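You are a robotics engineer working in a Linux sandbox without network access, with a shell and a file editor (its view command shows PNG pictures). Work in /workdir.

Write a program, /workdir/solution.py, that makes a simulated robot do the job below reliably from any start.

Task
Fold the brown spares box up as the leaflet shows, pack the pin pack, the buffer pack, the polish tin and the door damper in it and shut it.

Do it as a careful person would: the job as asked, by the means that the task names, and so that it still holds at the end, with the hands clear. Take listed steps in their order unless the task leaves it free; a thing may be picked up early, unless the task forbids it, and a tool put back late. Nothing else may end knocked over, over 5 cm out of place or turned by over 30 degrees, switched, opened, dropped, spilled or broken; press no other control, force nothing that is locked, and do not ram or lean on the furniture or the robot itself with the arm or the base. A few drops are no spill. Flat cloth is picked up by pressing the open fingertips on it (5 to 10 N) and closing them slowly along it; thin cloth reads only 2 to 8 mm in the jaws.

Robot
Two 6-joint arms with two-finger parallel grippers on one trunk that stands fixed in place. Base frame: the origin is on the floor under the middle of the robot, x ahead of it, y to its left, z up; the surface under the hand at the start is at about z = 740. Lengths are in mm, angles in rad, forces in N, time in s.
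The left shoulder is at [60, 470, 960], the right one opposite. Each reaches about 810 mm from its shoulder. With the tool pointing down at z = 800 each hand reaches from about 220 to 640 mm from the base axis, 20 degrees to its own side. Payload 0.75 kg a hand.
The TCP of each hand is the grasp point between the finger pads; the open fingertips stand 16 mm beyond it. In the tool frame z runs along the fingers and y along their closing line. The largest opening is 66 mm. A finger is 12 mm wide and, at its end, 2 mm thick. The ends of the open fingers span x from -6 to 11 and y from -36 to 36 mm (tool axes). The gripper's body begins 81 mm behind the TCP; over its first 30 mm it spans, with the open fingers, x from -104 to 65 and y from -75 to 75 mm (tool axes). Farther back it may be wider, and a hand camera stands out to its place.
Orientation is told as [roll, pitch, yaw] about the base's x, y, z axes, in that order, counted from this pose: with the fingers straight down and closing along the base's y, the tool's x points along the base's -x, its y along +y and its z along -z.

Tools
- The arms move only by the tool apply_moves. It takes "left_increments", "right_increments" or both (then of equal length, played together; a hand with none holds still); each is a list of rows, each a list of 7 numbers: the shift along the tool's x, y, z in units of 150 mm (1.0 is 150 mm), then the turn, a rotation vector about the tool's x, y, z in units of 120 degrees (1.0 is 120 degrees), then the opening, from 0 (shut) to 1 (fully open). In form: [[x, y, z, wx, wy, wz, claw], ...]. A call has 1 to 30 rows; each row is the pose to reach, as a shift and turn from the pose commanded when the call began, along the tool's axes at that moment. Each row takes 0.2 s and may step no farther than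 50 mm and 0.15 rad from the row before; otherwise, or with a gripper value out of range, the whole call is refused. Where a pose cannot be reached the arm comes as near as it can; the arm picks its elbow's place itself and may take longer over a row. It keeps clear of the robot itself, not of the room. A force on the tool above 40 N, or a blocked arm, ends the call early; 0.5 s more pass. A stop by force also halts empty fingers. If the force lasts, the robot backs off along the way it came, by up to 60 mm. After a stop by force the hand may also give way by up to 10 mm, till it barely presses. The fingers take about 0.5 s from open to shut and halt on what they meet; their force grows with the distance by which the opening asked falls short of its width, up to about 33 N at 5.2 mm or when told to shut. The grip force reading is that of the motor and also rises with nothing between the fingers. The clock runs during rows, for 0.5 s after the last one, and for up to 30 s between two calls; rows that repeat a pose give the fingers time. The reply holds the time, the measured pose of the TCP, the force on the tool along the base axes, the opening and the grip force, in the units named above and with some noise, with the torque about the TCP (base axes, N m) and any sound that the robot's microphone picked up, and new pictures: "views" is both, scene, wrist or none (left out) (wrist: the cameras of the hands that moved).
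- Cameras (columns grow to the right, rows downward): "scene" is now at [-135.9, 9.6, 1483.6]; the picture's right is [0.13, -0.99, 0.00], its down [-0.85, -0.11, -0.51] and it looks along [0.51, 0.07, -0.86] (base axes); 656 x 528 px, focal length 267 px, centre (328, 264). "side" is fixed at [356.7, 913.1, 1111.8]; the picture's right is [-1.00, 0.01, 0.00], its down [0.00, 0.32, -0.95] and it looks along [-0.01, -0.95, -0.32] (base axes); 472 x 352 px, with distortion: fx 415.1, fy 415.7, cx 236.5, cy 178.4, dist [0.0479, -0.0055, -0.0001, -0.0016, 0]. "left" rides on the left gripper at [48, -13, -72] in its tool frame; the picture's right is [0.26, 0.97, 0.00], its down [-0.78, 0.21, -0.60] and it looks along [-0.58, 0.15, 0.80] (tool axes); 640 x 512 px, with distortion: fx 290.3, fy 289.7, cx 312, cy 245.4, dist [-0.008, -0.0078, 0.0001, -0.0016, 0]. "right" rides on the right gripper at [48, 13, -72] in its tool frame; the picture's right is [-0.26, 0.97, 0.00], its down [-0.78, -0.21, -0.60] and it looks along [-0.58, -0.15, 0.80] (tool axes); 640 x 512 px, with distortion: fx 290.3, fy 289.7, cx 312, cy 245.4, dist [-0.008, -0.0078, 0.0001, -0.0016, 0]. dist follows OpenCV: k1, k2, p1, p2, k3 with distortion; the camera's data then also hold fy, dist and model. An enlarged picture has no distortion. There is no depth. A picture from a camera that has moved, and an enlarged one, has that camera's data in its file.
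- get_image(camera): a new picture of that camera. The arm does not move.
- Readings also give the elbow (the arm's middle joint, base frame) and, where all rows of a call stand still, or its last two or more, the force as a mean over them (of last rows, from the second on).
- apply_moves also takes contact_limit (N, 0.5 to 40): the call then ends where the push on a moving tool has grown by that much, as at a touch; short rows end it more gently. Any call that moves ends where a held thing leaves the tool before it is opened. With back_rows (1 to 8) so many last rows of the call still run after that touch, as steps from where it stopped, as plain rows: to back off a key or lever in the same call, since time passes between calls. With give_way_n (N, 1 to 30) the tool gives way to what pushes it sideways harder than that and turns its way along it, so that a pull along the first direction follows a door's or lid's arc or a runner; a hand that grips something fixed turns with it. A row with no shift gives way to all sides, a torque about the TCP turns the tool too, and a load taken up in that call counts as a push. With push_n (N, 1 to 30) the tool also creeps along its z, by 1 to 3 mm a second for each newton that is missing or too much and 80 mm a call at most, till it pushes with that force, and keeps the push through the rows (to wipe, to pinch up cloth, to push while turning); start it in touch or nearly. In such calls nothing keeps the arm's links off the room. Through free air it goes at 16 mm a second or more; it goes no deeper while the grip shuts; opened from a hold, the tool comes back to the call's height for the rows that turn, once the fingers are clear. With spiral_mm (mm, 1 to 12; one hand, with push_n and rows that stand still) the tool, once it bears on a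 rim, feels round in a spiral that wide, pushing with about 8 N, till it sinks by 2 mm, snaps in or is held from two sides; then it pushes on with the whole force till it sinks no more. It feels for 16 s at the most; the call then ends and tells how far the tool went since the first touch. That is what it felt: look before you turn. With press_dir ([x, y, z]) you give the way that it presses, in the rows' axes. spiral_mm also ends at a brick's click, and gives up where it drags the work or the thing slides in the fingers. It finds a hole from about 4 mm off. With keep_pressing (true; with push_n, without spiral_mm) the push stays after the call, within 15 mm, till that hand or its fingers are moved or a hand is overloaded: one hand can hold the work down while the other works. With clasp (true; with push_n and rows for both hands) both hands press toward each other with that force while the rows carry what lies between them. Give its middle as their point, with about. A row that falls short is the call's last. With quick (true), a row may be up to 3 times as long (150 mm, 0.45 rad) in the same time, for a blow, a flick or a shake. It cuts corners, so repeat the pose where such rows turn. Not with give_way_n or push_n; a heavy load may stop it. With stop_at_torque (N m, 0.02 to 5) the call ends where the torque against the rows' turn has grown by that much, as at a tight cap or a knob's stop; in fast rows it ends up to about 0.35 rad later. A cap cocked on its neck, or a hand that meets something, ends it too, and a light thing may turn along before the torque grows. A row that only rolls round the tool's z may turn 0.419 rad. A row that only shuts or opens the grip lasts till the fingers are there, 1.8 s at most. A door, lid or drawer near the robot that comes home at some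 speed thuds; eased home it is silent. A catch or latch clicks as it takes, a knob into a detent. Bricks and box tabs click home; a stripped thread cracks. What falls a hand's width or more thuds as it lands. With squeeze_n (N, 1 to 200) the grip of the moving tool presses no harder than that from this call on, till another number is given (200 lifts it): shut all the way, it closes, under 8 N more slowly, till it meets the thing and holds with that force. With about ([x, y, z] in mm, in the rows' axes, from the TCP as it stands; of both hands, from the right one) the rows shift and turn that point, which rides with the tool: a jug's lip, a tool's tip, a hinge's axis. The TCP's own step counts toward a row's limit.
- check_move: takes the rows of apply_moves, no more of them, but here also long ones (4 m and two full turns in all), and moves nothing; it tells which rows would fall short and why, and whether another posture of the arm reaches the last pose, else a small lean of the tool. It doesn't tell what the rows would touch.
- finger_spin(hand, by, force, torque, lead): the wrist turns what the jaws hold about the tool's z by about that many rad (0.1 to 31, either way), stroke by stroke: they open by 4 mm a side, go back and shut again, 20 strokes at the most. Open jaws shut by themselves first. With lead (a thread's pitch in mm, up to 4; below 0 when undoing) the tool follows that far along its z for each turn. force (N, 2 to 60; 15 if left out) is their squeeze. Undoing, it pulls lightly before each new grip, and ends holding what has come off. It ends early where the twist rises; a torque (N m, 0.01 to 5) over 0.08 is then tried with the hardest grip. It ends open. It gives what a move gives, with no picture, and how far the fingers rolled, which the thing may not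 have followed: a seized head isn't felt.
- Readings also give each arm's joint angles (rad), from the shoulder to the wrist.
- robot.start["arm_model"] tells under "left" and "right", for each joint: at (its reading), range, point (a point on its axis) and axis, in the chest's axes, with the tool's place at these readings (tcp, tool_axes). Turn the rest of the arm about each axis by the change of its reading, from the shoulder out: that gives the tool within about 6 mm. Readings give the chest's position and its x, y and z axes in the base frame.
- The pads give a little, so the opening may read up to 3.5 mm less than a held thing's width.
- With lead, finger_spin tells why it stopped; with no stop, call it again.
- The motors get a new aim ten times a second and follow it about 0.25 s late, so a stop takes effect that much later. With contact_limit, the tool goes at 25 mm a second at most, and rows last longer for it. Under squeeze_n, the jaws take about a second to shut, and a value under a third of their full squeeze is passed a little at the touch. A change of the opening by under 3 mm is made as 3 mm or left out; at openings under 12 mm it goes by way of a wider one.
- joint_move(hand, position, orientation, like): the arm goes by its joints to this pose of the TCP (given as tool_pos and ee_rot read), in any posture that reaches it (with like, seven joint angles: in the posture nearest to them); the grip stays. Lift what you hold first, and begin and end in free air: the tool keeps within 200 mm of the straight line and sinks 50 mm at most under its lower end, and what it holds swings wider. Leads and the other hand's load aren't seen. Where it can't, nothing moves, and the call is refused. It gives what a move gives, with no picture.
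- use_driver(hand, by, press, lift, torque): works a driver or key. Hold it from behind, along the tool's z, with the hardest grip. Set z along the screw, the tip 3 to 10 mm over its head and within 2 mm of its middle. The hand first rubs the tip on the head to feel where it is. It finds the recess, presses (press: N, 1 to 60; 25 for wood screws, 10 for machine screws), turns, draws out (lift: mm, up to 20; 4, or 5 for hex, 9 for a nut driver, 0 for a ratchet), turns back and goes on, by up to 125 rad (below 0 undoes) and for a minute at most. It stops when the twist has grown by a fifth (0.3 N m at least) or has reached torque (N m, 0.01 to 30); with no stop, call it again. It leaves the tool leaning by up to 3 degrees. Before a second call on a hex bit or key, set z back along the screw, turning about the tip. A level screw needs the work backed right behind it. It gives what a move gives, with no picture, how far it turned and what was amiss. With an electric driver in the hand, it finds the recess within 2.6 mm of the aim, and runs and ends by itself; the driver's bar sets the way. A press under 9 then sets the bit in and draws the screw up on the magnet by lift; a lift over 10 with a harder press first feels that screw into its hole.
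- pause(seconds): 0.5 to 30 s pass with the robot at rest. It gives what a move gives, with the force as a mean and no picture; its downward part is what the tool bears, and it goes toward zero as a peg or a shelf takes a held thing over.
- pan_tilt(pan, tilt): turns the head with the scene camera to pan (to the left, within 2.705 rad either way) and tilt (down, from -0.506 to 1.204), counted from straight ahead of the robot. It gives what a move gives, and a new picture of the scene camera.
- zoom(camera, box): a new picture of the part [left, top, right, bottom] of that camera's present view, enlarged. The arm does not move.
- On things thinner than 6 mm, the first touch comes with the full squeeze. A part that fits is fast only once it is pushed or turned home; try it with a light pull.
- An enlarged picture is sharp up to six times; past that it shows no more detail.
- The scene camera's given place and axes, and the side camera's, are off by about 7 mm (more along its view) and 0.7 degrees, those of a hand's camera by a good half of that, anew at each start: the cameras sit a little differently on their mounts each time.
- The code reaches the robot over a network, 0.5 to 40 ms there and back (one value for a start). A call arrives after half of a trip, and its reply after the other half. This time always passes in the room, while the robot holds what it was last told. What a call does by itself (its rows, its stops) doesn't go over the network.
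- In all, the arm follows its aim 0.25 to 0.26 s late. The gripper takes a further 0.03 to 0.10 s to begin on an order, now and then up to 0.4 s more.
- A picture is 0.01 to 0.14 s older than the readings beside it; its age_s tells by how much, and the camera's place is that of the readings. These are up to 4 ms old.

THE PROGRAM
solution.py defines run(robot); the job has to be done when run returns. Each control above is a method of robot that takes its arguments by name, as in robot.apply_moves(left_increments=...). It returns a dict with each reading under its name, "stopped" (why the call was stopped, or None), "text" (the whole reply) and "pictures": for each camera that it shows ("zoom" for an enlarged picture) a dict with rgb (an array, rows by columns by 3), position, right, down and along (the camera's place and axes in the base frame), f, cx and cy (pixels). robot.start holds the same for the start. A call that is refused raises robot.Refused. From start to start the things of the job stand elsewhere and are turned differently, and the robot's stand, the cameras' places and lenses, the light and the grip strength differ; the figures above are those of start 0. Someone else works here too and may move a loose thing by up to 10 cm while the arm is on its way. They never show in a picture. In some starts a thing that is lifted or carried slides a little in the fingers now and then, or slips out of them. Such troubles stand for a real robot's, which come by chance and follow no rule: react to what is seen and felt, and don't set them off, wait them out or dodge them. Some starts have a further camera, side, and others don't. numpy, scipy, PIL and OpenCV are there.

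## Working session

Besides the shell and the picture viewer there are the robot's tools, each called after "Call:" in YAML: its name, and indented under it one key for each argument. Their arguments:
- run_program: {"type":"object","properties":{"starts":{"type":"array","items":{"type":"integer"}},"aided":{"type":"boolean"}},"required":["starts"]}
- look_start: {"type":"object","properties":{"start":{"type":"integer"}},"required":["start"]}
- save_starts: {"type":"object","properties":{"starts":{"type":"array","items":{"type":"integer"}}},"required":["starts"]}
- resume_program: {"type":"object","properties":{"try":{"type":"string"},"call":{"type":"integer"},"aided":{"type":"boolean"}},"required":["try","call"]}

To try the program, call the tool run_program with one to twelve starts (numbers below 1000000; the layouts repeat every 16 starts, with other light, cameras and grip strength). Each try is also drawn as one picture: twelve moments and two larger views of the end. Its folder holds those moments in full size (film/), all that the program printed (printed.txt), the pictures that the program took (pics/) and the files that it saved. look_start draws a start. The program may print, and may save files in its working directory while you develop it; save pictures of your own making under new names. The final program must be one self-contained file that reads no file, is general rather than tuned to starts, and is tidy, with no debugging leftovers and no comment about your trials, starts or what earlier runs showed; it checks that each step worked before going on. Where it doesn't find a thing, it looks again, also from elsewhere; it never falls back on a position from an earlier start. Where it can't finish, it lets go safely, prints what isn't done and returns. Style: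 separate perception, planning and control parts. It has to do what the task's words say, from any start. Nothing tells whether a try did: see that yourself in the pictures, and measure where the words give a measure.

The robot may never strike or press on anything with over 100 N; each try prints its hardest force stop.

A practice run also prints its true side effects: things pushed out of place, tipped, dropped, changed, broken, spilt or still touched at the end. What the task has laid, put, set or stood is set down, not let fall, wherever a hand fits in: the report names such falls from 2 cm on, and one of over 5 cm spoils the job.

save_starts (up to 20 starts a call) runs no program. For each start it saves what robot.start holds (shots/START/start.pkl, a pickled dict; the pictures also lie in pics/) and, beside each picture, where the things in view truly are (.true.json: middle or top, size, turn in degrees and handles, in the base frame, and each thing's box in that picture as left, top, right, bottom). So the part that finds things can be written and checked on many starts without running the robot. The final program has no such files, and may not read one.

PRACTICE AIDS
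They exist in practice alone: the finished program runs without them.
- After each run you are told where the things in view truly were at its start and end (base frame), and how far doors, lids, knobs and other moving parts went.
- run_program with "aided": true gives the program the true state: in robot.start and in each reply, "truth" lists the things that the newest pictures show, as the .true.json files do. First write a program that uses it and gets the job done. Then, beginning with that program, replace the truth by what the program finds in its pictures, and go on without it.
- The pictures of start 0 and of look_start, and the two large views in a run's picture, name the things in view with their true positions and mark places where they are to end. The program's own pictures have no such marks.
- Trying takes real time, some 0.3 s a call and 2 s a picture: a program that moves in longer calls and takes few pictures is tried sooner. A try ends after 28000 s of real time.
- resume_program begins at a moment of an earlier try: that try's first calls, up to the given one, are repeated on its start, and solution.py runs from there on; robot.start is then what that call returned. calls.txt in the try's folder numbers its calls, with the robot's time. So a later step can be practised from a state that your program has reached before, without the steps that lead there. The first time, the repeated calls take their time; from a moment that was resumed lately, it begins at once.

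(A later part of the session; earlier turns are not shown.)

View /tmp/odd147.png

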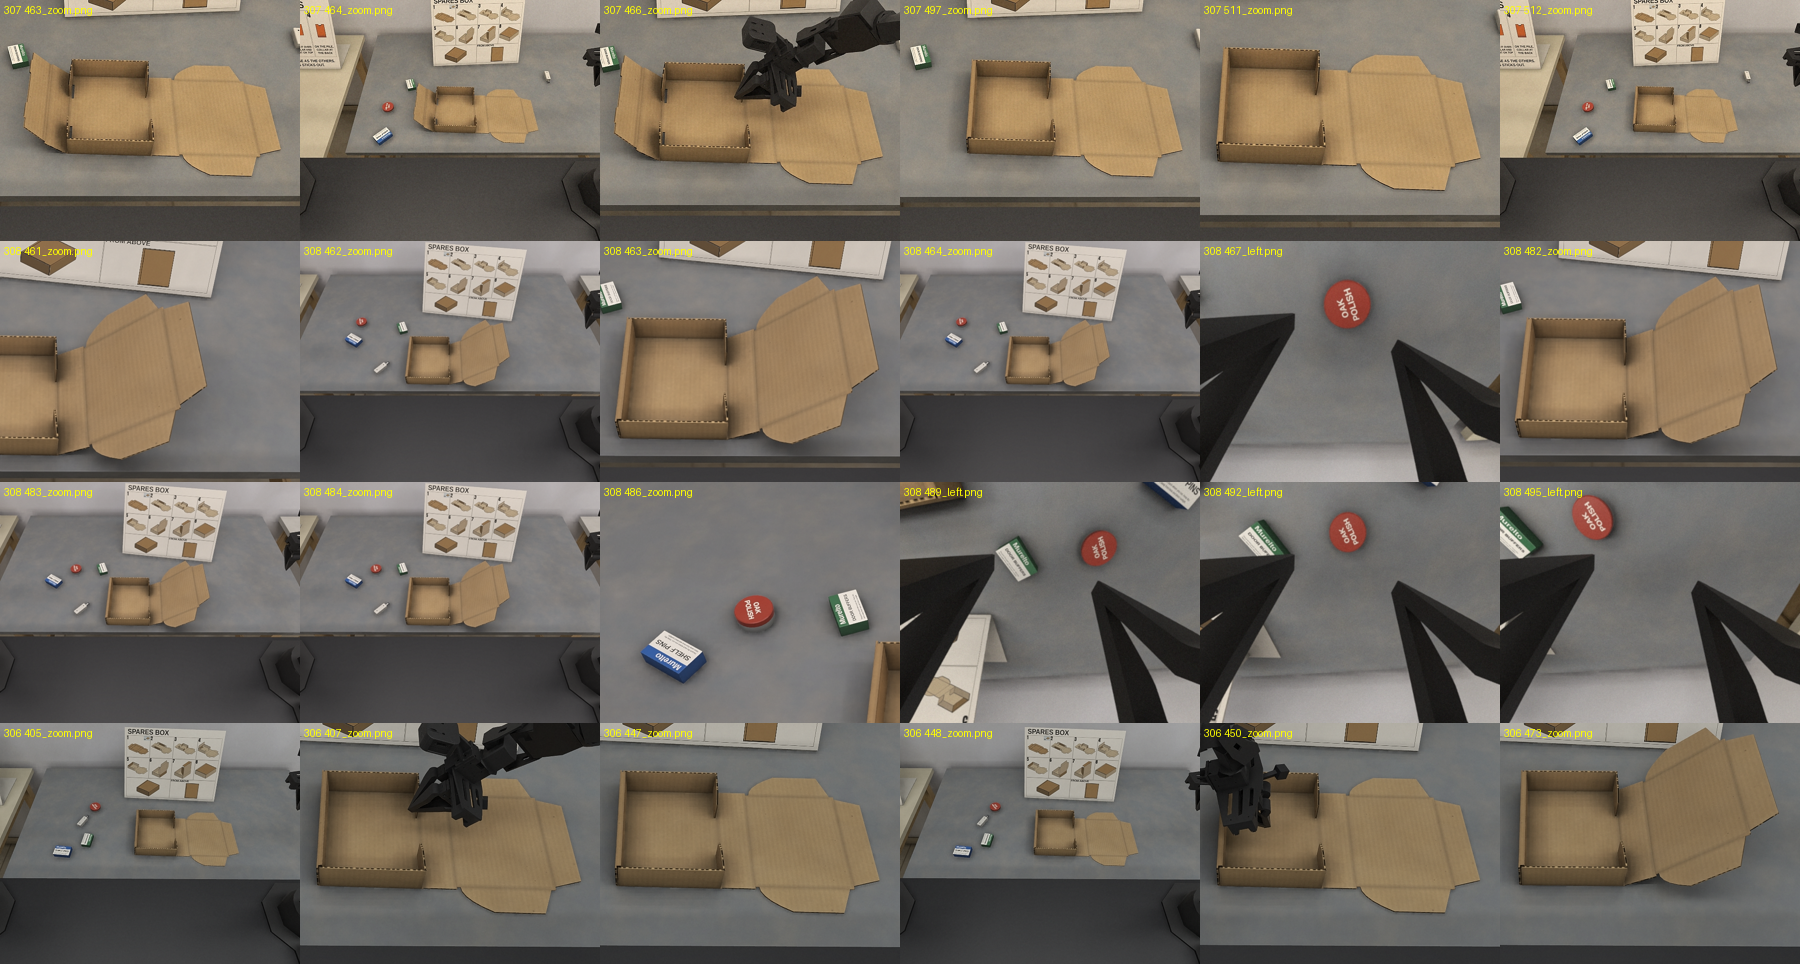

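```bash
cd /workdir && sed -n 419,435p runs/147_start308/calls.txt | tr '\n' '|'; cmp solution.py dev/solution_147.py && echo same
```

```text
419 721.7 s get_image|420 722.9 s apply_moves|421 723.6 s apply_moves|422 724.4 s apply_moves|423 725.7 s apply_moves|424 726.5 s apply_moves|425 727.2 s apply_moves|426 728.0 s apply_moves|427 728.9 s apply_moves|428 730.8 s apply_moves|429 731.8 s pause|430 732.8 s pause|431 733.9 s pause|432 735.6 s apply_moves|433 738.0 s apply_moves|434 738.0 s zoom|435 738.3 s zoom|same
```

Call:
run_program:
  starts: [310,311,312,313,314,315,316,317,318,319,320,321]

```text
start 310: the program ran to its end; ended at 1264 s after 777 calls; force stops 0; side effects: none; picture: runs/148_start310/film.png
truly, at the start (base frame, mm): brown spares box middle [442.0, -177.0, 741.0], turned -175.0 degrees; pin pack middle [330.0, 127.0, 750.0], turned -34.0 degrees; brown spares box inside top [442.0, -179.0, 743.0], turned -175.0 degrees; buffer pack middle [370.0, 229.0, 749.0], turned -3.0 degrees; polish tin middle [556.0, 228.0, 749.0], turned -139.0 degrees; door damper middle [444.0, 97.0, 748.0], turned -21.0 degrees; brown spares box right front ear middle [311.0, -80.0, 741.0], turned to -0.0 degrees (shut 90.0, open 0.0); brown spares box right side middle [320.0, -188.0, 741.0], turned to 0.0 degrees (shut 90.0, open 0.0); brown spares box front wall middle [433.0, -70.0, 741.0], turned to -0.0 degrees (shut 90.0, open 0.0); brown spares box wall top middle [431.0, -42.0, 741.0], turned to -0.0 degrees (shut 90.0, open 0.0); brown spares box inner wall middle [428.0, -13.0, 741.0], turned to -0.0 degrees (shut 90.0, open 0.0); brown spares box right back ear middle [330.0, -294.0, 741.0], turned to 0.0 degrees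 (shut 90.0, open 0.0); brown spares box back wall middle [451.0, -284.0, 741.0], turned to -0.0 degrees (shut 90.0, open 0.0); brown spares box left front ear middle [555.0, -60.0, 741.0], turned to -0.0 degrees (shut 90.0, open 0.0); brown spares box left side middle [564.0, -167.0, 741.0], turned to 0.0 degrees (shut 90.0, open 0.0); leaflet middle [688.0, -141.0, 873.0], turned -86.0 degrees
truly, at the end (base frame, mm): brown spares box middle [382.0, 50.0, 741.0], turned 179.0 degrees; pin pack middle [416.0, 70.0, 753.0], turned -92.0 degrees; brown spares box inside top [382.0, 48.0, 743.0], turned 179.0 degrees; buffer pack middle [340.0, 88.0, 752.0], turned 88.0 degrees; polish tin middle [416.0, 7.0, 752.0], turned 161.0 degrees; door damper middle [352.0, 5.0, 751.0], turned -91.0 degrees; brown spares box wall top middle [383.0, 128.0, 793.0], turned to 82.7 degrees (shut 90.0, open 0.0); brown spares box right front ear middle [316.0, 129.0, 767.0], turned to 89.6 degrees (shut 90.0, open 0.0); brown spares box front wall middle [383.0, 132.0, 767.0], turned to 89.5 degrees (shut 90.0, open 0.0); brown spares box inner wall middle [383.0, 125.0, 768.0], turned to 96.5 degrees (shut 90.0, open 0.0); brown spares box lid flap middle [383.0, 120.0, 765.0], turned to 85.0 degrees (shut 90.0, open 0.0); brown spares box left front ear middle [451.0, 127.0, 767.0], turned to 89.6 degrees (shut 90.0, open 0.0)
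truly, parts that move: brown spares box right front ear turns from 90 (shut) to 0 (open) degrees: -0 at the start, -68.6 to 147.7 on the way, 89.6 at the end; brown spares box right side turns from 90 (shut) to 0 (open) degrees: 0 at the start, 0 to 157.8 on the way, 90 at the end; brown spares box front wall turns from 90 (shut) to 0 (open) degrees: -0 at the start, -0 to 90.6 on the way, 89.5 at the end; brown spares box wall top turns from 90 (shut) to 0 (open) degrees: -0 at the start, -0.1 to 97.6 on the way, 82.7 at the end; brown spares box inner wall turns from 90 (shut) to 0 (open) degrees: -0 at the start, -1.5 to 109.2 on the way, 96.5 at the end; brown spares box right back ear turns from 90 (shut) to 0 (open) degrees: 0 at the start, -68.5 to 155.6 on the way, 89.5 at the end; brown spares box back wall turns from 90 (shut) to 0 (open) degrees: -0 at the start, -0.5 to 90.5 on the way, 87.7 at the end; brown spares box left front ear turns from 90 (shut) to 0 (open) degrees: -0 at the start, -62.4 to 145.6 on the way, 89.6 at the end
The box is folded, packed and shut.

start 311: the program ran to its end; ended at 816 s after 438 calls; force stops 0; side effects: none; picture: runs/148_start311/film.png
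truly, at the start (base frame, mm): brown spares box middle [332.0, -94.0, 741.0], turned 155.0 degrees; pin pack middle [526.0, 213.0, 750.0], turned -97.0 degrees; brown spares box inside top [331.0, -95.0, 743.0], turned 155.0 degrees; buffer pack middle [553.0, 88.0, 749.0], turned 89.0 degrees; polish tin middle [321.0, 257.0, 749.0], turned 172.0 degrees; door damper middle [534.0, 324.0, 748.0], turned -114.0 degrees; brown spares box right side middle [221.0, -42.0, 741.0], turned to 0.0 degrees (shut 90.0, open 0.0); brown spares box right front ear middle [266.0, 55.0, 741.0], turned to -0.0 degrees (shut 90.0, open 0.0); brown spares box front wall middle [377.0, 4.0, 741.0], turned to -0.0 degrees (shut 90.0, open 0.0); brown spares box wall top middle [389.0, 30.0, 741.0], turned to -0.0 degrees (shut 90.0, open 0.0); brown spares box right back ear middle [176.0, -139.0, 741.0], turned to 0.0 degrees (shut 90.0, open 0.0); brown spares box back wall middle [287.0, -191.0, 741.0], turned to -0.0 degrees (shut 90.0, open 0.0); brown spares box inner wall middle [401.0, 56.0, 741.0], turned to -0.0 degrees (shut 90.0, open 0.0); brown spares box left side middle [443.0, -145.0, 741.0], turned to 0.0 degrees (shut 90.0, open 0.0); brown spares box left front ear middle [488.0, -47.0, 741.0], turned to -0.0 degrees (shut 90.0, open 0.0); brown spares box left back ear middle [398.0, -242.0, 741.0], turned to 0.0 degrees (shut 90.0, open 0.0)
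truly, at the end (base frame, mm): brown spares box middle [412.0, -79.0, 742.0], turned 178.0 degrees; pin pack middle [526.0, 213.0, 750.0], turned -97.0 degrees; brown spares box inside top [411.0, -81.0, 743.0], turned 178.0 degrees; buffer pack middle [433.0, 208.0, 749.0], turned 145.0 degrees; polish tin middle [321.0, 257.0, 749.0], turned 172.0 degrees; door damper middle [534.0, 324.0, 748.0], turned -114.0 degrees; brown spares box lid flap middle [400.0, -386.0, 742.0], turned to 0.0 degrees (shut 90.0, open 0.0); brown spares box right lid wing middle [292.0, -287.0, 742.0], turned to 0.1 degrees (shut 90.0, open 0.0); brown spares box lid middle [403.0, -288.0, 741.0], turned to -0.0 degrees (shut 90.0, open 0.0); brown spares box left lid wing middle [515.0, -296.0, 742.0], turned to 0.1 degrees (shut 90.0, open 0.0); brown spares box right back ear middle [341.0, -154.0, 767.0], turned to 91.9 degrees (shut 90.0, open 0.0); brown spares box back wall middle [407.0, -186.0, 741.0], turned to -0.0 degrees (shut 90.0, open 0.0); brown spares box left back ear middle [476.0, -159.0, 767.0], turned to 91.7 degrees (shut 90.0, open 0.0)
truly, parts that move: brown spares box right side turns from 90 (shut) to 0 (open) degrees: 0 at the start, 0 to 156.4 on the way, 90 at the end; brown spares box right front ear turns from 90 (shut) to 0 (open) degrees: -0 at the start, -64 to 150.2 on the way, 89.6 at the end; brown spares box front wall turns from 90 (shut) to 0 (open) degrees: -0 at the start, -0 to 90.7 on the way, 89.5 at the end; brown spares box wall top turns from 90 (shut) to 0 (open) degrees: -0 at the start, -0.1 to 97.6 on the way, 84.7 at the end; brown spares box right back ear turns from 90 (shut) to 0 (open) degrees: 0 at the start, -63.9 to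 158 on the way, 91.9 at the end; brown spares box back wall turns from 90 (shut) to 0 (open) degrees: -0 at the start, -0.6 to 0.2 on the way, -0 at the end; brown spares box inner wall turns from 90 (shut) to 0 (open) degrees: -0 at the start, -1.5 to 109.1 on the way, 94.5 at the end; brown spares box left side turns from 90 (shut) to 0 (open) degrees: 0 at the start, 0 to 158.2 on the way, 90.1 at the end
Stopped: it did not work. Not done: fold the back wall up, pack the things, fold the flap and the wings in, shut the lid.

start 312: the program ran to its end; ended at 1252 s after 730 calls; force stops 0; side effects: none; picture: runs/148_start312/film.png
truly, at the start (base frame, mm): brown spares box middle [430.0, -203.0, 741.0], turned -177.0 degrees; pin pack middle [457.0, 81.0, 750.0], turned 163.0 degrees; brown spares box inside top [430.0, -205.0, 743.0], turned -177.0 degrees; buffer pack middle [469.0, 182.0, 749.0], turned -78.0 degrees; polish tin middle [637.0, -112.0, 749.0], turned 63.0 degrees; door damper middle [536.0, 138.0, 748.0], turned 78.0 degrees; brown spares box right side middle [308.0, -210.0, 741.0], turned to 0.0 degrees (shut 90.0, open 0.0); brown spares box front wall middle [424.0, -96.0, 741.0], turned to -0.0 degrees (shut 90.0, open 0.0); brown spares box right front ear middle [302.0, -102.0, 741.0], turned to -0.0 degrees (shut 90.0, open 0.0); brown spares box wall top middle [423.0, -67.0, 741.0], turned to -0.0 degrees (shut 90.0, open 0.0); brown spares box back wall middle [436.0, -310.0, 741.0], turned to -0.0 degrees (shut 90.0, open 0.0); brown spares box right back ear middle [314.0, -316.0, 741.0], turned to 0.0 degrees (shut 90.0, open 0.0); brown spares box inner wall middle [421.0, -39.0, 741.0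], turned to -0.0 degrees (shut 90.0, open 0.0); brown spares box left side middle [552.0, -196.0, 741.0], turned to 0.0 degrees (shut 90.0, open 0.0); brown spares box left front ear middle [546.0, -89.0, 741.0], turned to -0.0 degrees (shut 90.0, open 0.0); brown spares box left back ear middle [558.0, -303.0, 741.0], turned to 0.0 degrees (shut 90.0, open 0.0)
truly, at the end (base frame, mm): brown spares box middle [384.0, 51.0, 741.0], turned -179.0 degrees; pin pack middle [423.0, 73.0, 753.0], turned 90.0 degrees; brown spares box inside top [384.0, 49.0, 743.0], turned -179.0 degrees; buffer pack middle [349.0, 74.0, 752.0], turned -89.0 degrees; polish tin middle [423.0, 17.0, 752.0], turned 125.0 degrees; door damper middle [348.0, 14.0, 751.0], turned -179.0 degrees; brown spares box wall top middle [383.0, 130.0, 793.0], turned to 82.6 degrees (shut 90.0, open 0.0); brown spares box front wall middle [383.0, 133.0, 767.0], turned to 89.5 degrees (shut 90.0, open 0.0); brown spares box right front ear middle [316.0, 128.0, 767.0], turned to 89.6 degrees (shut 90.0, open 0.0); brown spares box inner wall middle [383.0, 126.0, 768.0], turned to 96.6 degrees (shut 90.0, open 0.0); brown spares box lid flap middle [383.0, 121.0, 766.0], turned to 85.6 degrees (shut 90.0, open 0.0); brown spares box left front ear middle [450.0, 131.0, 767.0], turned to 89.6 degrees (shut 90.0, open 0.0)
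truly, parts that move: brown spares box right side turns from 90 (shut) to 0 (open) degrees: 0 at the start, 0 to 156.2 on the way, 90 at the end; brown spares box front wall turns from 90 (shut) to 0 (open) degrees: -0 at the start, -0.1 to 90.6 on the way, 89.5 at the end; brown spares box right front ear turns from 90 (shut) to 0 (open) degrees: -0 at the start, -63.1 to 147.1 on the way, 89.6 at the end; brown spares box wall top turns from 90 (shut) to 0 (open) degrees: -0 at the start, -0.1 to 98.4 on the way, 82.6 at the end; brown spares box back wall turns from 90 (shut) to 0 (open) degrees: -0 at the start, -0.4 to 90.6 on the way, 87.7 at the end; brown spares box right back ear turns from 90 (shut) to 0 (open) degrees: 0 at the start, -63.1 to 160.1 on the way, 90.1 at the end; brown spares box inner wall turns from 90 (shut) to 0 (open) degrees: -0 at the start, -1.5 to 109.1 on the way, 96.6 at the end; brown spares box left side turns from 90 (shut) to 0 (open) degrees: 0 at the start, 0 to 149.1 on the way, 88.9 at the end
The box is folded, packed and shut.

start 313: the program ran to its end; ended at 1341 s after 822 calls; force stops 0; side effects: none; picture: runs/148_start313/film.png
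truly, at the start (base frame, mm): brown spares box middle [332.0, -210.0, 741.0], turned 175.0 degrees; pin pack middle [388.0, 84.0, 750.0], turned 62.0 degrees; brown spares box inside top [332.0, -212.0, 743.0], turned 175.0 degrees; buffer pack middle [498.0, 112.0, 749.0], turned -82.0 degrees; polish tin middle [290.0, 58.0, 749.0], turned 53.0 degrees; door damper middle [589.0, 139.0, 748.0], turned -64.0 degrees; brown spares box left side middle [454.0, -220.0, 741.0], turned to 0.0 degrees (shut 90.0, open 0.0); brown spares box left front ear middle [462.0, -113.0, 741.0], turned to -0.0 degrees (shut 90.0, open 0.0); brown spares box front wall middle [341.0, -103.0, 741.0], turned to -0.0 degrees (shut 90.0, open 0.0); brown spares box left back ear middle [445.0, -327.0, 741.0], turned to 0.0 degrees (shut 90.0, open 0.0); brown spares box back wall middle [323.0, -317.0, 741.0], turned to -0.0 degrees (shut 90.0, open 0.0); brown spares box wall top middle [343.0, -75.0, 741.0], turned to -0.0 degrees (shut 90.0, open 0.0); brown spares box inner wall middle [345.0, -46.0, 741.0], turned to -0.0 degrees (shut 90.0, open 0.0); leaflet middle [660.0, -186.0, 873.0], turned -88.0 degrees; brown spares box right side middle [210.0, -200.0, 741.0], turned to 0.0 degrees (shut 90.0, open 0.0); brown spares box right front ear middle [219.0, -93.0, 741.0], turned to -0.0 degrees (shut 90.0, open 0.0)
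truly, at the end (base frame, mm): brown spares box middle [382.0, 54.0, 741.0], turned -179.0 degrees; pin pack middle [423.0, 78.0, 753.0], turned 90.0 degrees; brown spares box inside top [382.0, 52.0, 743.0], turned -179.0 degrees; buffer pack middle [345.0, 76.0, 752.0], turned -89.0 degrees; polish tin middle [426.0, 17.0, 752.0], turned 20.0 degrees; door damper middle [360.0, 20.0, 751.0], turned -2.0 degrees; brown spares box wall top middle [380.0, 132.0, 793.0], turned to 82.8 degrees (shut 90.0, open 0.0); brown spares box front wall middle [380.0, 135.0, 767.0], turned to 89.5 degrees (shut 90.0, open 0.0); brown spares box right front ear middle [313.0, 131.0, 767.0], turned to 89.6 degrees (shut 90.0, open 0.0); brown spares box inner wall middle [380.0, 128.0, 768.0], turned to 96.4 degrees (shut 90.0, open 0.0); brown spares box lid flap middle [380.0, 124.0, 767.0], turned to 85.8 degrees (shut 90.0, open 0.0); brown spares box left front ear middle [448.0, 133.0, 767.0], turned to 89.6 degrees (shut 90.0, open 0.0)
truly, parts that move: brown spares box left side turns from 90 (shut) to 0 (open) degrees: 0 at the start, 0 to 147.6 on the way, 89.9 at the end; brown spares box left front ear turns from 90 (shut) to 0 (open) degrees: -0 at the start, -31 to 146.7 on the way, 89.6 at the end; brown spares box front wall turns from 90 (shut) to 0 (open) degrees: -0 at the start, -0 to 90.6 on the way, 89.5 at the end; brown spares box left back ear turns from 90 (shut) to 0 (open) degrees: 0 at the start, -30.9 to 155.6 on the way, 89.5 at the end; brown spares box back wall turns from 90 (shut) to 0 (open) degrees: -0 at the start, -1.1 to 90.5 on the way, 87.7 at the end; brown spares box wall top turns from 90 (shut) to 0 (open) degrees: -0 at the start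, -0.1 to 97.8 on the way, 82.8 at the end; brown spares box inner wall turns from 90 (shut) to 0 (open) degrees: -0 at the start, -0.2 to 109.1 on the way, 96.4 at the end; brown spares box right side turns from 90 (shut) to 0 (open) degrees: 0 at the start, 0 to 156.1 on the way, 89.9 at the end
The box is folded, packed and shut.

start 314: the program ran to its end; ended at 1185 s after 689 calls; force stops 0; side effects: none; picture: runs/148_start314/film.png
truly, at the start (base frame, mm): brown spares box middle [448.0, -102.0, 741.0], turned 157.0 degrees; pin pack middle [287.0, 77.0, 750.0], turned 81.0 degrees; brown spares box inside top [447.0, -103.0, 743.0], turned 157.0 degrees; buffer pack middle [431.0, 196.0, 749.0], turned 69.0 degrees; polish tin middle [577.0, 321.0, 749.0], turned 71.0 degrees; door damper middle [509.0, 244.0, 748.0], turned -96.0 degrees; brown spares box right side middle [335.0, -55.0, 741.0], turned to 0.0 degrees (shut 90.0, open 0.0); brown spares box right back ear middle [294.0, -154.0, 741.0], turned to 0.0 degrees (shut 90.0, open 0.0); brown spares box right front ear middle [377.0, 44.0, 741.0], turned to -0.0 degrees (shut 90.0, open 0.0); brown spares box back wall middle [407.0, -201.0, 741.0], turned to -0.0 degrees (shut 90.0, open 0.0); brown spares box right lid wing middle [263.0, -255.0, 741.0], turned to 0.0 degrees (shut 90.0, open 0.0); brown spares box front wall middle [489.0, -3.0, 741.0], turned to -0.0 degrees (shut 90.0, open 0.0); brown spares box lid middle [368.0, -295.0, 741.0], turned to 0.0 degrees (shut 90.0, open 0.0); brown spares box wall top middle [500.0, 24.0, 741.0], turned to -0.0 degrees (shut 90.0, open 0.0); brown spares box inner wall middle [511.0, 50.0, 741.0], turned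 to -0.0 degrees (shut 90.0, open 0.0); brown spares box left side middle [561.0, -149.0, 741.0], turned to 0.0 degrees (shut 90.0, open 0.0)
truly, at the end (base frame, mm): brown spares box middle [386.0, 49.0, 741.0], turned -180.0 degrees; pin pack middle [422.0, 71.0, 753.0], turned 91.0 degrees; brown spares box inside top [386.0, 47.0, 743.0], turned -180.0 degrees; buffer pack middle [346.0, 74.0, 752.0], turned 91.0 degrees; polish tin middle [422.0, 9.0, 752.0], turned -4.0 degrees; door damper middle [343.0, 11.0, 751.0], turned -180.0 degrees; brown spares box wall top middle [385.0, 128.0, 793.0], turned to 83.3 degrees (shut 90.0, open 0.0); brown spares box right front ear middle [318.0, 127.0, 767.0], turned to 89.6 degrees (shut 90.0, open 0.0); brown spares box front wall middle [385.0, 131.0, 767.0], turned to 89.5 degrees (shut 90.0, open 0.0); brown spares box inner wall middle [385.0, 124.0, 768.0], turned to 95.8 degrees (shut 90.0, open 0.0); brown spares box lid flap middle [385.0, 119.0, 766.0], turned to 85.5 degrees (shut 90.0, open 0.0); brown spares box left front ear middle [453.0, 128.0, 767.0], turned to 89.6 degrees (shut 90.0, open 0.0)
truly, parts that move: brown spares box right side turns from 90 (shut) to 0 (open) degrees: 0 at the start, 0 to 157.7 on the way, 90.3 at the end; brown spares box right back ear turns from 90 (shut) to 0 (open) degrees: 0 at the start, -68.2 to 156.1 on the way, 89.5 at the end; brown spares box right front ear turns from 90 (shut) to 0 (open) degrees: -0 at the start, -68.2 to 152 on the way, 89.6 at the end; brown spares box back wall turns from 90 (shut) to 0 (open) degrees: -0 at the start, -0.9 to 90.5 on the way, 87.7 at the end; brown spares box right lid wing turns from 90 (shut) to 0 (open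) degrees: 0 at the start, 0 to 172 on the way, 101.7 at the end; brown spares box front wall turns from 90 (shut) to 0 (open) degrees: -0 at the start, -0 to 90.6 on the way, 89.5 at the end; brown spares box lid turns from 90 (shut) to 0 (open) degrees: 0 at the start, 0 to 94.3 on the way, 94.3 at the end; brown spares box wall top turns from 90 (shut) to 0 (open) degrees: -0 at the start, -0.1 to 98.4 on the way, 83.3 at the end
The box is folded, packed and shut.

start 315: the program ran to its end; ended at 1264 s after 738 calls; force stops 0; side effects: none; picture: runs/148_start315/film.png
truly, at the start (base frame, mm): brown spares box middle [359.0, 10.0, 741.0], turned 178.0 degrees; pin pack middle [294.0, 256.0, 750.0], turned 78.0 degrees; brown spares box inside top [359.0, 9.0, 743.0], turned 178.0 degrees; buffer pack middle [474.0, 258.0, 749.0], turned 151.0 degrees; polish tin middle [575.0, 207.0, 749.0], turned -77.0 degrees; door damper middle [378.0, 284.0, 748.0], turned -62.0 degrees; brown spares box right side middle [237.0, 14.0, 741.0], turned to 0.0 degrees (shut 90.0, open 0.0); brown spares box right front ear middle [240.0, 121.0, 741.0], turned to -0.0 degrees (shut 90.0, open 0.0); brown spares box front wall middle [362.0, 118.0, 741.0], turned to -0.0 degrees (shut 90.0, open 0.0); brown spares box right back ear middle [234.0, -93.0, 741.0], turned to 0.0 degrees (shut 90.0, open 0.0); brown spares box back wall middle [356.0, -97.0, 741.0], turned to -0.0 degrees (shut 90.0, open 0.0); brown spares box wall top middle [363.0, 146.0, 741.0], turned to -0.0 degrees (shut 90.0, open 0.0); brown spares box inner wall middle [363.0, 175.0, 741.0], turned to -0.0 degrees (shut 90.0, open 0.0); brown spares box left side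 middle [481.0, 7.0, 741.0], turned to 0.0 degrees (shut 90.0, open 0.0); brown spares box left front ear middle [484.0, 114.0, 741.0], turned to -0.0 degrees (shut 90.0, open 0.0); brown spares box right lid wing middle [241.0, -199.0, 741.0], turned to 0.0 degrees (shut 90.0, open 0.0)
truly, at the end (base frame, mm): brown spares box middle [382.0, 55.0, 741.0], turned 180.0 degrees; pin pack middle [419.0, 75.0, 753.0], turned 90.0 degrees; brown spares box inside top [382.0, 53.0, 743.0], turned 180.0 degrees; buffer pack middle [345.0, 75.0, 752.0], turned 90.0 degrees; polish tin middle [420.0, 14.0, 752.0], turned -152.0 degrees; door damper middle [359.0, 16.0, 751.0], turned 0.0 degrees; brown spares box wall top middle [382.0, 134.0, 793.0], turned to 82.9 degrees (shut 90.0, open 0.0); brown spares box right front ear middle [315.0, 134.0, 767.0], turned to 89.6 degrees (shut 90.0, open 0.0); brown spares box front wall middle [382.0, 137.0, 767.0], turned to 89.5 degrees (shut 90.0, open 0.0); brown spares box inner wall middle [382.0, 130.0, 768.0], turned to 96.3 degrees (shut 90.0, open 0.0); brown spares box lid flap middle [382.0, 125.0, 765.0], turned to 85.0 degrees (shut 90.0, open 0.0); brown spares box left front ear middle [449.0, 133.0, 767.0], turned to 89.6 degrees (shut 90.0, open 0.0)
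truly, parts that move: brown spares box right side turns from 90 (shut) to 0 (open) degrees: 0 at the start, 0 to 159.4 on the way, 90.1 at the end; brown spares box right front ear turns from 90 (shut) to 0 (open) degrees: -0 at the start, -73.5 to 152.4 on the way, 89.6 at the end; brown spares box front wall turns from 90 (shut) to 0 (open) degrees: -0 at the start, -0 to 90.7 on the way, 89.5 at the end; brown spares box right back ear turns from 90 (shut) to 0 (open) degrees: 0 at the start, -73.5 to 158.6 on the way, 89.5 at the end; brown spares box back wall turns from 90 (shut) to 0 (open) degrees: -0 at the start, -0.6 to 90.6 on the way, 87.7 at the end; brown spares box wall top turns from 90 (shut) to 0 (open) degrees: -0 at the start, -0.1 to 98 on the way, 82.9 at the end; brown spares box inner wall turns from 90 (shut) to 0 (open) degrees: -0 at the start, -1.6 to 109.2 on the way, 96.3 at the end; brown spares box left side turns from 90 (shut) to 0 (open) degrees: 0 at the start, 0 to 148.6 on the way, 90 at the end
The box is folded, packed and shut.

start 316: the program ran to its end; ended at 1380 s after 826 calls; force stops 0; side effects: none; picture: runs/148_start316/film.png
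truly, at the start (base frame, mm): brown spares box middle [315.0, -128.0, 741.0], turned -149.0 degrees; pin pack middle [407.0, 131.0, 750.0], turned -168.0 degrees; brown spares box inside top [316.0, -130.0, 743.0], turned -149.0 degrees; buffer pack middle [566.0, 53.0, 749.0], turned -7.0 degrees; polish tin middle [222.0, 198.0, 749.0], turned -74.0 degrees; door damper middle [309.0, 122.0, 748.0], turned -154.0 degrees; brown spares box left side middle [419.0, -65.0, 741.0], turned to 0.0 degrees (shut 90.0, open 0.0); brown spares box front wall middle [259.0, -36.0, 741.0], turned to -0.0 degrees (shut 90.0, open 0.0); brown spares box back wall middle [370.0, -220.0, 741.0], turned to -0.0 degrees (shut 90.0, open 0.0); brown spares box left front ear middle [364.0, 27.0, 741.0], turned to -0.0 degrees (shut 90.0, open 0.0); brown spares box wall top middle [244.0, -12.0, 741.0], turned to -0.0 degrees (shut 90.0, open 0.0); brown spares box left back ear middle [475.0, -156.0, 741.0], turned to 0.0 degrees (shut 90.0, open 0.0); brown spares box right side middle [210.0, -191.0, 741.0], turned to 0.0 degrees (shut 90.0, open 0.0); brown spares box inner wall middle [230.0, 13.0, 741.0], turned to -0.0 degrees (shut 90.0, open 0.0); brown spares box right front ear middle [155.0, -99.0, 741.0], turned to -0.0 degrees (shut 90.0, open 0.0); brown spares box right back ear middle [266.0, -283.0, 741.0], turned to 0.0 degrees (shut 90.0, open 0.0)
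truly, at the end (base frame, mm): brown spares box middle [382.0, 50.0, 741.0], turned -180.0 degrees; pin pack middle [421.0, 68.0, 753.0], turned 91.0 degrees; brown spares box inside top [382.0, 48.0, 743.0], turned -180.0 degrees; buffer pack middle [347.0, 71.0, 752.0], turned -90.0 degrees; polish tin middle [421.0, 6.0, 752.0], turned 1.0 degrees; door damper middle [345.0, 11.0, 751.0], turned -180.0 degrees; brown spares box wall top middle [382.0, 128.0, 793.0], turned to 80.3 degrees (shut 90.0, open 0.0); brown spares box right front ear middle [315.0, 128.0, 767.0], turned to 89.6 degrees (shut 90.0, open 0.0); brown spares box front wall middle [382.0, 132.0, 767.0], turned to 89.5 degrees (shut 90.0, open 0.0); brown spares box inner wall middle [382.0, 124.0, 769.0], turned to 98.8 degrees (shut 90.0, open 0.0); brown spares box lid flap middle [382.0, 120.0, 767.0], turned to 85.7 degrees (shut 90.0, open 0.0); brown spares box left front ear middle [449.0, 129.0, 767.0], turned to 89.6 degrees (shut 90.0, open 0.0); leaflet middle [665.0, -223.0, 873.0], turned -77.0 degrees
truly, parts that move: brown spares box left side turns from 90 (shut) to 0 (open) degrees: 0 at the start, 0 to 157.3 on the way, 90 at the end; brown spares box front wall turns from 90 (shut) to 0 (open) degrees: -0 at the start, -0 to 90.5 on the way, 89.5 at the end; brown spares box back wall turns from 90 (shut) to 0 (open) degrees: -0 at the start, -0.7 to 90.5 on the way, 87.7 at the end; brown spares box left front ear turns from 90 (shut) to 0 (open) degrees: -0 at the start, -66.5 to 147.4 on the way, 89.6 at the end; brown spares box wall top turns from 90 (shut) to 0 (open) degrees: -0 at the start, -0.1 to 97.6 on the way, 80.3 at the end; brown spares box left back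 ear turns from 90 (shut) to 0 (open) degrees: 0 at the start, -66.5 to 156.4 on the way, 89.5 at the end; brown spares box right side turns from 90 (shut) to 0 (open) degrees: 0 at the start, 0 to 156.2 on the way, 89.9 at the end; brown spares box inner wall turns from 90 (shut) to 0 (open) degrees: -0 at the start, -1.6 to 109.8 on the way, 98.8 at the end
The box is folded, packed and shut.

start 317: the program ran to its end; ended at 1258 s after 743 calls; force stops 0; side effects: none; picture: runs/148_start317/film.png
truly, at the start (base frame, mm): brown spares box middle [437.0, -202.0, 741.0], turned -163.0 degrees; pin pack middle [584.0, 97.0, 750.0], turned -29.0 degrees; brown spares box inside top [437.0, -204.0, 743.0], turned -163.0 degrees; buffer pack middle [325.0, 53.0, 749.0], turned -166.0 degrees; polish tin middle [408.0, 277.0, 749.0], turned 101.0 degrees; door damper middle [499.0, 204.0, 748.0], turned -148.0 degrees; brown spares box right front ear middle [289.0, -134.0, 741.0], turned to -0.0 degrees (shut 90.0, open 0.0); brown spares box front wall middle [406.0, -99.0, 741.0], turned to -0.0 degrees (shut 90.0, open 0.0); brown spares box wall top middle [398.0, -71.0, 741.0], turned to -0.0 degrees (shut 90.0, open 0.0); brown spares box inner wall middle [390.0, -44.0, 741.0], turned to -0.0 degrees (shut 90.0, open 0.0); brown spares box right side middle [320.0, -237.0, 741.0], turned to 0.0 degrees (shut 90.0, open 0.0); brown spares box left front ear middle [523.0, -64.0, 741.0], turned to -0.0 degrees (shut 90.0, open 0.0); brown spares box left side middle [554.0, -167.0, 741.0], turned to 0.0 degrees (shut 90.0, open 0.0); brown spares box right back ear middle [350.0, -339.0, 741.0], turned to 0.0 degrees (shut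 90.0, open 0.0); brown spares box back wall middle [467.0, -305.0, 741.0], turned to -0.0 degrees (shut 90.0, open 0.0); brown spares box left back ear middle [584.0, -270.0, 741.0], turned to 0.0 degrees (shut 90.0, open 0.0)
truly, at the end (base frame, mm): brown spares box middle [385.0, 47.0, 741.0], turned 180.0 degrees; pin pack middle [425.0, 67.0, 753.0], turned -91.0 degrees; brown spares box inside top [385.0, 45.0, 743.0], turned 180.0 degrees; buffer pack middle [349.0, 68.0, 752.0], turned 90.0 degrees; polish tin middle [425.0, 6.0, 752.0], turned 41.0 degrees; door damper middle [349.0, 12.0, 751.0], turned 178.0 degrees; brown spares box wall top middle [385.0, 125.0, 793.0], turned to 86.3 degrees (shut 90.0, open 0.0); brown spares box front wall middle [385.0, 128.0, 767.0], turned to 89.4 degrees (shut 90.0, open 0.0); brown spares box right front ear middle [318.0, 125.0, 767.0], turned to 89.6 degrees (shut 90.0, open 0.0); brown spares box inner wall middle [385.0, 121.0, 768.0], turned to 92.9 degrees (shut 90.0, open 0.0); brown spares box lid flap middle [385.0, 117.0, 767.0], turned to 85.8 degrees (shut 90.0, open 0.0); brown spares box left front ear middle [452.0, 125.0, 767.0], turned to 89.6 degrees (shut 90.0, open 0.0)
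truly, parts that move: brown spares box right front ear turns from 90 (shut) to 0 (open) degrees: -0 at the start, -63.1 to 148.3 on the way, 89.6 at the end; brown spares box front wall turns from 90 (shut) to 0 (open) degrees: -0 at the start, -0 to 90.5 on the way, 89.4 at the end; brown spares box wall top turns from 90 (shut) to 0 (open) degrees: -0 at the start, -0.1 to 98.3 on the way, 86.3 at the end; brown spares box inner wall turns from 90 (shut) to 0 (open) degrees: -0 at the start, -1.5 to 109.2 on the way, 92.9 at the end; brown spares box right side turns from 90 (shut) to 0 (open) degrees: 0 at the start, 0 to 156.1 on the way, 90 at the end; brown spares box left front ear turns from 90 (shut) to 0 (open) degrees: -0 at the start, -54.2 to 147.5 on the way, 89.6 at the end; brown spares box left side turns from 90 (shut) to 0 (open) degrees: 0 at the start, 0 to 153.7 on the way, 90 at the end; brown spares box right back ear turns from 90 (shut) to 0 (open) degrees: 0 at the start, -63 to 157.1 on the way, 89.7 at the end
The box is folded, packed and shut.

start 318: the program ran to its end; ended at 1334 s after 810 calls; force stops 0; side effects: none; picture: runs/148_start318/film.png
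truly, at the start (base frame, mm): brown spares box middle [274.0, -219.0, 741.0], turned 171.0 degrees; pin pack middle [258.0, 187.0, 750.0], turned 56.0 degrees; brown spares box inside top [273.0, -221.0, 743.0], turned 171.0 degrees; buffer pack middle [333.0, 53.0, 749.0], turned 57.0 degrees; polish tin middle [379.0, 201.0, 749.0], turned -129.0 degrees; door damper middle [465.0, 9.0, 748.0], turned 137.0 degrees; brown spares box left side middle [394.0, -239.0, 741.0], turned to 0.0 degrees (shut 90.0, open 0.0); brown spares box left front ear middle [411.0, -132.0, 741.0], turned to -0.0 degrees (shut 90.0, open 0.0); brown spares box left back ear middle [377.0, -344.0, 741.0], turned to 0.0 degrees (shut 90.0, open 0.0); brown spares box front wall middle [290.0, -113.0, 741.0], turned to -0.0 degrees (shut 90.0, open 0.0); brown spares box back wall middle [257.0, -325.0, 741.0], turned to -0.0 degrees (shut 90.0, open 0.0); brown spares box wall top middle [295.0, -85.0, 741.0], turned to -0.0 degrees (shut 90.0, open 0.0); brown spares box inner wall middle [299.0, -57.0, 741.0], turned to -0.0 degrees (shut 90.0, open 0.0); brown spares box right side middle [153.0, -200.0, 741.0], turned to 0.0 degrees (shut 90.0, open 0.0); brown spares box right front ear middle [170.0, -94.0, 741.0], turned to -0.0 degrees (shut 90.0, open 0.0); brown spares box left lid wing middle [350.0, -447.0, 741.0], turned to 0.0 degrees (shut 90.0, open 0.0)
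truly, at the end (base frame, mm): brown spares box middle [380.0, 55.0, 741.0], turned -179.0 degrees; pin pack middle [418.0, 72.0, 753.0], turned 90.0 degrees; brown spares box inside top [380.0, 53.0, 743.0], turned -179.0 degrees; buffer pack middle [342.0, 72.0, 752.0], turned 91.0 degrees; polish tin middle [418.0, 10.0, 752.0], turned -173.0 degrees; door damper middle [342.0, 18.0, 751.0], turned -179.0 degrees; brown spares box wall top middle [379.0, 133.0, 793.0], turned to 82.8 degrees (shut 90.0, open 0.0); brown spares box right front ear middle [312.0, 132.0, 767.0], turned to 89.6 degrees (shut 90.0, open 0.0); brown spares box front wall middle [379.0, 137.0, 767.0], turned to 89.5 degrees (shut 90.0, open 0.0); brown spares box inner wall middle [379.0, 130.0, 768.0], turned to 96.4 degrees (shut 90.0, open 0.0); brown spares box lid flap middle [379.0, 125.0, 766.0], turned to 85.4 degrees (shut 90.0, open 0.0); brown spares box left front ear middle [446.0, 134.0, 767.0], turned to 89.6 degrees (shut 90.0, open 0.0)
truly, parts that move: brown spares box left side turns from 90 (shut) to 0 (open) degrees: 0 at the start, 0 to 157.8 on the way, 90.3 at the end; brown spares box left front ear turns from 90 (shut) to 0 (open) degrees: -0 at the start, -68.2 to 144.5 on the way, 89.6 at the end; brown spares box left back ear turns from 90 (shut) to 0 (open) degrees: 0 at the start, -68.1 to 160.4 on the way, 90 at the end; brown spares box front wall turns from 90 (shut) to 0 (open) degrees: -0 at the start, -0.1 to 90.6 on the way, 89.5 at the end; brown spares box back wall turns from 90 (shut) to 0 (open) degrees: -0 at the start, -0.4 to 90.6 on the way, 87.7 at the end; brown spares box wall top turns from 90 (shut) to 0 (open) degrees: -0 at the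 start, -0.1 to 98.1 on the way, 82.8 at the end; brown spares box inner wall turns from 90 (shut) to 0 (open) degrees: -0 at the start, -1.5 to 109.3 on the way, 96.4 at the end; brown spares box right side turns from 90 (shut) to 0 (open) degrees: 0 at the start, 0 to 157.2 on the way, 90 at the end
The box is folded, packed and shut.

start 319: the program ran to its end; ended at 1243 s after 743 calls; force stops 0; side effects: none; picture: runs/148_start319/film.png
truly, at the start (base frame, mm): brown spares box middle [400.0, -226.0, 741.0], turned -175.0 degrees; pin pack middle [499.0, 120.0, 750.0], turned -170.0 degrees; brown spares box inside top [400.0, -228.0, 743.0], turned -175.0 degrees; buffer pack middle [404.0, 95.0, 749.0], turned 66.0 degrees; polish tin middle [538.0, 20.0, 749.0], turned 140.0 degrees; door damper middle [277.0, 32.0, 748.0], turned -40.0 degrees; brown spares box back wall middle [409.0, -333.0, 741.0], turned to -0.0 degrees (shut 90.0, open 0.0); brown spares box left back ear middle [530.0, -323.0, 741.0], turned to 0.0 degrees (shut 90.0, open 0.0); brown spares box left side middle [521.0, -216.0, 741.0], turned to 0.0 degrees (shut 90.0, open 0.0); leaflet middle [691.0, -297.0, 873.0], turned -85.0 degrees; brown spares box lid middle [417.0, -435.0, 741.0], turned to 0.0 degrees (shut 90.0, open 0.0); brown spares box left lid wing middle [529.0, -429.0, 741.0], turned to 0.0 degrees (shut 90.0, open 0.0); brown spares box right back ear middle [287.0, -343.0, 741.0], turned to 0.0 degrees (shut 90.0, open 0.0); brown spares box right side middle [278.0, -237.0, 741.0], turned to 0.0 degrees (shut 90.0, open 0.0); brown spares box front wall middle [391.0, -120.0, 741.0], turned to -0.0 degrees (shut 90.0,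 open 0.0); brown spares box inner wall middle [386.0, -63.0, 741.0], turned to -0.0 degrees (shut 90.0, open 0.0)
truly, at the end (base frame, mm): brown spares box middle [385.0, 51.0, 741.0], turned -180.0 degrees; pin pack middle [423.0, 76.0, 753.0], turned 91.0 degrees; brown spares box inside top [385.0, 50.0, 743.0], turned -180.0 degrees; buffer pack middle [349.0, 76.0, 752.0], turned 90.0 degrees; polish tin middle [424.0, 10.0, 752.0], turned 98.0 degrees; door damper middle [361.0, 12.0, 751.0], turned 0.0 degrees; brown spares box wall top middle [384.0, 130.0, 793.0], turned to 82.9 degrees (shut 90.0, open 0.0); brown spares box front wall middle [384.0, 133.0, 767.0], turned to 89.5 degrees (shut 90.0, open 0.0); brown spares box right front ear middle [317.0, 130.0, 767.0], turned to 89.6 degrees (shut 90.0, open 0.0); brown spares box inner wall middle [384.0, 126.0, 768.0], turned to 96.2 degrees (shut 90.0, open 0.0); leaflet middle [691.0, -297.0, 873.0], turned -85.0 degrees; brown spares box lid flap middle [384.0, 122.0, 766.0], turned to 85.5 degrees (shut 90.0, open 0.0); brown spares box left front ear middle [452.0, 130.0, 767.0], turned to 89.6 degrees (shut 90.0, open 0.0)
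truly, parts that move: brown spares box back wall turns from 90 (shut) to 0 (open) degrees: -0 at the start, -0.1 to 90.5 on the way, 87.7 at the end; brown spares box left back ear turns from 90 (shut) to 0 (open) degrees: 0 at the start, -59.2 to 156.6 on the way, 89.5 at the end; brown spares box left side turns from 90 (shut) to 0 (open) degrees: 0 at the start, 0 to 155.1 on the way, 89.9 at the end; brown spares box lid turns from 90 (shut) to 0 (open) degrees: 0 at the start, 0 to 94.3 on the way, 94.3 at the end; brown spares box left lid wing turns from 90 (shut) to 0 (open) degrees: 0 at the start, 0 to 170.3 on the way, 100.7 at the end; brown spares box right back ear turns from 90 (shut) to 0 (open) degrees: 0 at the start, -63.8 to 155.9 on the way, 89.5 at the end; brown spares box right side turns from 90 (shut) to 0 (open) degrees: 0 at the start, 0 to 156.4 on the way, 90 at the end; brown spares box front wall turns from 90 (shut) to 0 (open) degrees: -0 at the start, -0 to 90.5 on the way, 89.5 at the end
The box is folded, packed and shut.

start 320: the program ran to its end; ended at 1186 s after 686 calls; force stops 0; side effects: none; picture: runs/148_start320/film.png
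truly, at the start (base frame, mm): brown spares box middle [424.0, -42.0, 741.0], turned -151.0 degrees; pin pack middle [620.0, 323.0, 750.0], turned -163.0 degrees; brown spares box inside top [425.0, -44.0, 743.0], turned -151.0 degrees; buffer pack middle [471.0, 300.0, 749.0], turned -161.0 degrees; polish tin middle [359.0, 349.0, 749.0], turned -180.0 degrees; door damper middle [298.0, 216.0, 748.0], turned -108.0 degrees; brown spares box right front ear middle [265.0, -7.0, 741.0], turned to -0.0 degrees (shut 90.0, open 0.0); brown spares box right side middle [317.0, -101.0, 741.0], turned to 0.0 degrees (shut 90.0, open 0.0); brown spares box inner wall middle [345.0, 102.0, 741.0], turned to -0.0 degrees (shut 90.0, open 0.0); brown spares box front wall middle [373.0, 52.0, 741.0], turned to -0.0 degrees (shut 90.0, open 0.0); brown spares box wall top middle [359.0, 77.0, 741.0], turned to -0.0 degrees (shut 90.0, open 0.0); brown spares box left front ear middle [480.0, 111.0, 741.0], turned to -0.0 degrees (shut 90.0, open 0.0); brown spares box right back ear middle [368.0, -195.0, 741.0], turned to 0.0 degrees (shut 90.0, open 0.0); brown spares box back wall middle [476.0, -136.0, 741.0], turned to -0.0 degrees (shut 90.0, open 0.0); brown spares box left side middle [531.0, 16.0, 741.0], turned to 0.0 degrees (shut 90.0, open 0.0); brown spares box right lid wing middle [428.0, -282.0, 741.0], turned to 0.0 degrees (shut 90.0, open 0.0)
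truly, at the end (base frame, mm): brown spares box middle [382.0, 52.0, 741.0], turned -180.0 degrees; pin pack middle [421.0, 71.0, 753.0], turned -90.0 degrees; brown spares box inside top [382.0, 50.0, 743.0], turned -180.0 degrees; buffer pack middle [344.0, 75.0, 752.0], turned -89.0 degrees; polish tin middle [419.0, 9.0, 752.0], turned 105.0 degrees; door damper middle [340.0, 15.0, 751.0], turned -179.0 degrees; brown spares box wall top middle [381.0, 130.0, 793.0], turned to 83.3 degrees (shut 90.0, open 0.0); brown spares box front wall middle [381.0, 134.0, 767.0], turned to 89.5 degrees (shut 90.0, open 0.0); brown spares box right front ear middle [314.0, 130.0, 767.0], turned to 89.6 degrees (shut 90.0, open 0.0); brown spares box inner wall middle [381.0, 126.0, 768.0], turned to 95.8 degrees (shut 90.0, open 0.0); brown spares box lid flap middle [381.0, 122.0, 766.0], turned to 85.4 degrees (shut 90.0, open 0.0); brown spares box left front ear middle [448.0, 131.0, 767.0], turned to 89.6 degrees (shut 90.0, open 0.0)
truly, parts that move: brown spares box right front ear turns from 90 (shut) to 0 (open) degrees: -0 at the start, -70.5 to 148 on the way, 89.6 at the end; brown spares box right side turns from 90 (shut) to 0 (open) degrees: 0 at the start, 0 to 158.4 on the way, 90 at the end; brown spares box inner wall turns from 90 (shut) to 0 (open) degrees: -0 at the start, -1.6 to 109.2 on the way, 95.8 at the end; brown spares box front wall turns from 90 (shut) to 0 (open) degrees: -0 at the start, -0 to 90.5 on the way, 89.5 at the end; brown spares box wall top turns from 90 (shut) to 0 (open) degrees: -0 at the start, -0.1 to 98.3 on the way, 83.3 at the end; brown spares box left front ear turns from 90 (shut) to 0 (open) degrees: -0 at the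 start, -71.7 to 147 on the way, 89.6 at the end; brown spares box right back ear turns from 90 (shut) to 0 (open) degrees: 0 at the start, -70.5 to 162.9 on the way, 89.5 at the end; brown spares box back wall turns from 90 (shut) to 0 (open) degrees: -0 at the start, -0.4 to 90.6 on the way, 87.7 at the end
The box is folded, packed and shut.

start 321: the program ran to its end; ended at 1292 s after 738 calls; force stops 0; side effects: none; picture: runs/148_start321/film.png
truly, at the start (base frame, mm): brown spares box middle [428.0, -180.0, 741.0], turned 144.0 degrees; pin pack middle [264.0, 53.0, 750.0], turned 93.0 degrees; brown spares box inside top [427.0, -182.0, 743.0], turned 144.0 degrees; buffer pack middle [455.0, 206.0, 749.0], turned -80.0 degrees; polish tin middle [558.0, 123.0, 749.0], turned 39.0 degrees; door damper middle [317.0, 166.0, 748.0], turned -116.0 degrees; brown spares box right front ear middle [393.0, -22.0, 741.0], turned to -0.0 degrees (shut 90.0, open 0.0); brown spares box right side middle [330.0, -108.0, 741.0], turned to 0.0 degrees (shut 90.0, open 0.0); brown spares box right back ear middle [267.0, -195.0, 741.0], turned to 0.0 degrees (shut 90.0, open 0.0); brown spares box back wall middle [365.0, -267.0, 741.0], turned to -0.0 degrees (shut 90.0, open 0.0); brown spares box inner wall middle [525.0, -48.0, 741.0], turned to -0.0 degrees (shut 90.0, open 0.0); brown spares box front wall middle [492.0, -94.0, 741.0], turned to -0.0 degrees (shut 90.0, open 0.0); brown spares box wall top middle [509.0, -70.0, 741.0], turned to -0.0 degrees (shut 90.0, open 0.0); brown spares box right lid wing middle [213.0, -286.0, 741.0], turned to 0.0 degrees (shut 90.0, open 0.0); brown spares box lid middle [305.0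, -350.0, 741.0], turned to 0.0 degrees (shut 90.0, open 0.0); brown spares box left side middle [527.0, -252.0, 741.0], turned to 0.0 degrees (shut 90.0, open 0.0)
truly, at the end (base frame, mm): brown spares box middle [374.0, 51.0, 741.0], turned 180.0 degrees; pin pack middle [412.0, 72.0, 753.0], turned 89.0 degrees; brown spares box inside top [374.0, 49.0, 743.0], turned 180.0 degrees; buffer pack middle [338.0, 78.0, 752.0], turned -90.0 degrees; polish tin middle [411.0, 12.0, 752.0], turned -22.0 degrees; door damper middle [332.0, 15.0, 751.0], turned 179.0 degrees; brown spares box wall top middle [374.0, 130.0, 793.0], turned to 83.3 degrees (shut 90.0, open 0.0); brown spares box front wall middle [374.0, 133.0, 767.0], turned to 89.5 degrees (shut 90.0, open 0.0); brown spares box right front ear middle [307.0, 130.0, 767.0], turned to 89.6 degrees (shut 90.0, open 0.0); brown spares box inner wall middle [374.0, 126.0, 768.0], turned to 95.8 degrees (shut 90.0, open 0.0); brown spares box lid flap middle [374.0, 121.0, 766.0], turned to 85.6 degrees (shut 90.0, open 0.0); brown spares box left front ear middle [441.0, 129.0, 767.0], turned to 89.6 degrees (shut 90.0, open 0.0)
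truly, parts that move: brown spares box right front ear turns from 90 (shut) to 0 (open) degrees: -0 at the start, -58.8 to 148.9 on the way, 89.6 at the end; brown spares box right side turns from 90 (shut) to 0 (open) degrees: 0 at the start, 0 to 154.9 on the way, 89.9 at the end; brown spares box right back ear turns from 90 (shut) to 0 (open) degrees: 0 at the start, -58.7 to 155.5 on the way, 89.5 at the end; brown spares box back wall turns from 90 (shut) to 0 (open) degrees: -0 at the start, -0.1 to 90.5 on the way, 87.7 at the end; brown spares box inner wall turns from 90 (shut) to 0 (open) degrees: -0 at the start, -2.8 to 109.3 on the way, 95.8 at the end; brown spares box front wall turns from 90 (shut) to 0 (open) degrees: -0 at the start, -0 to 90.5 on the way, 89.5 at the end; brown spares box wall top turns from 90 (shut) to 0 (open) degrees: -0 at the start, -0.1 to 97.8 on the way, 83.3 at the end; brown spares box right lid wing turns from 90 (shut) to 0 (open) degrees: 0 at the start, 0 to 170.4 on the way, 100.2 at the end
The box is folded, packed and shut.
```

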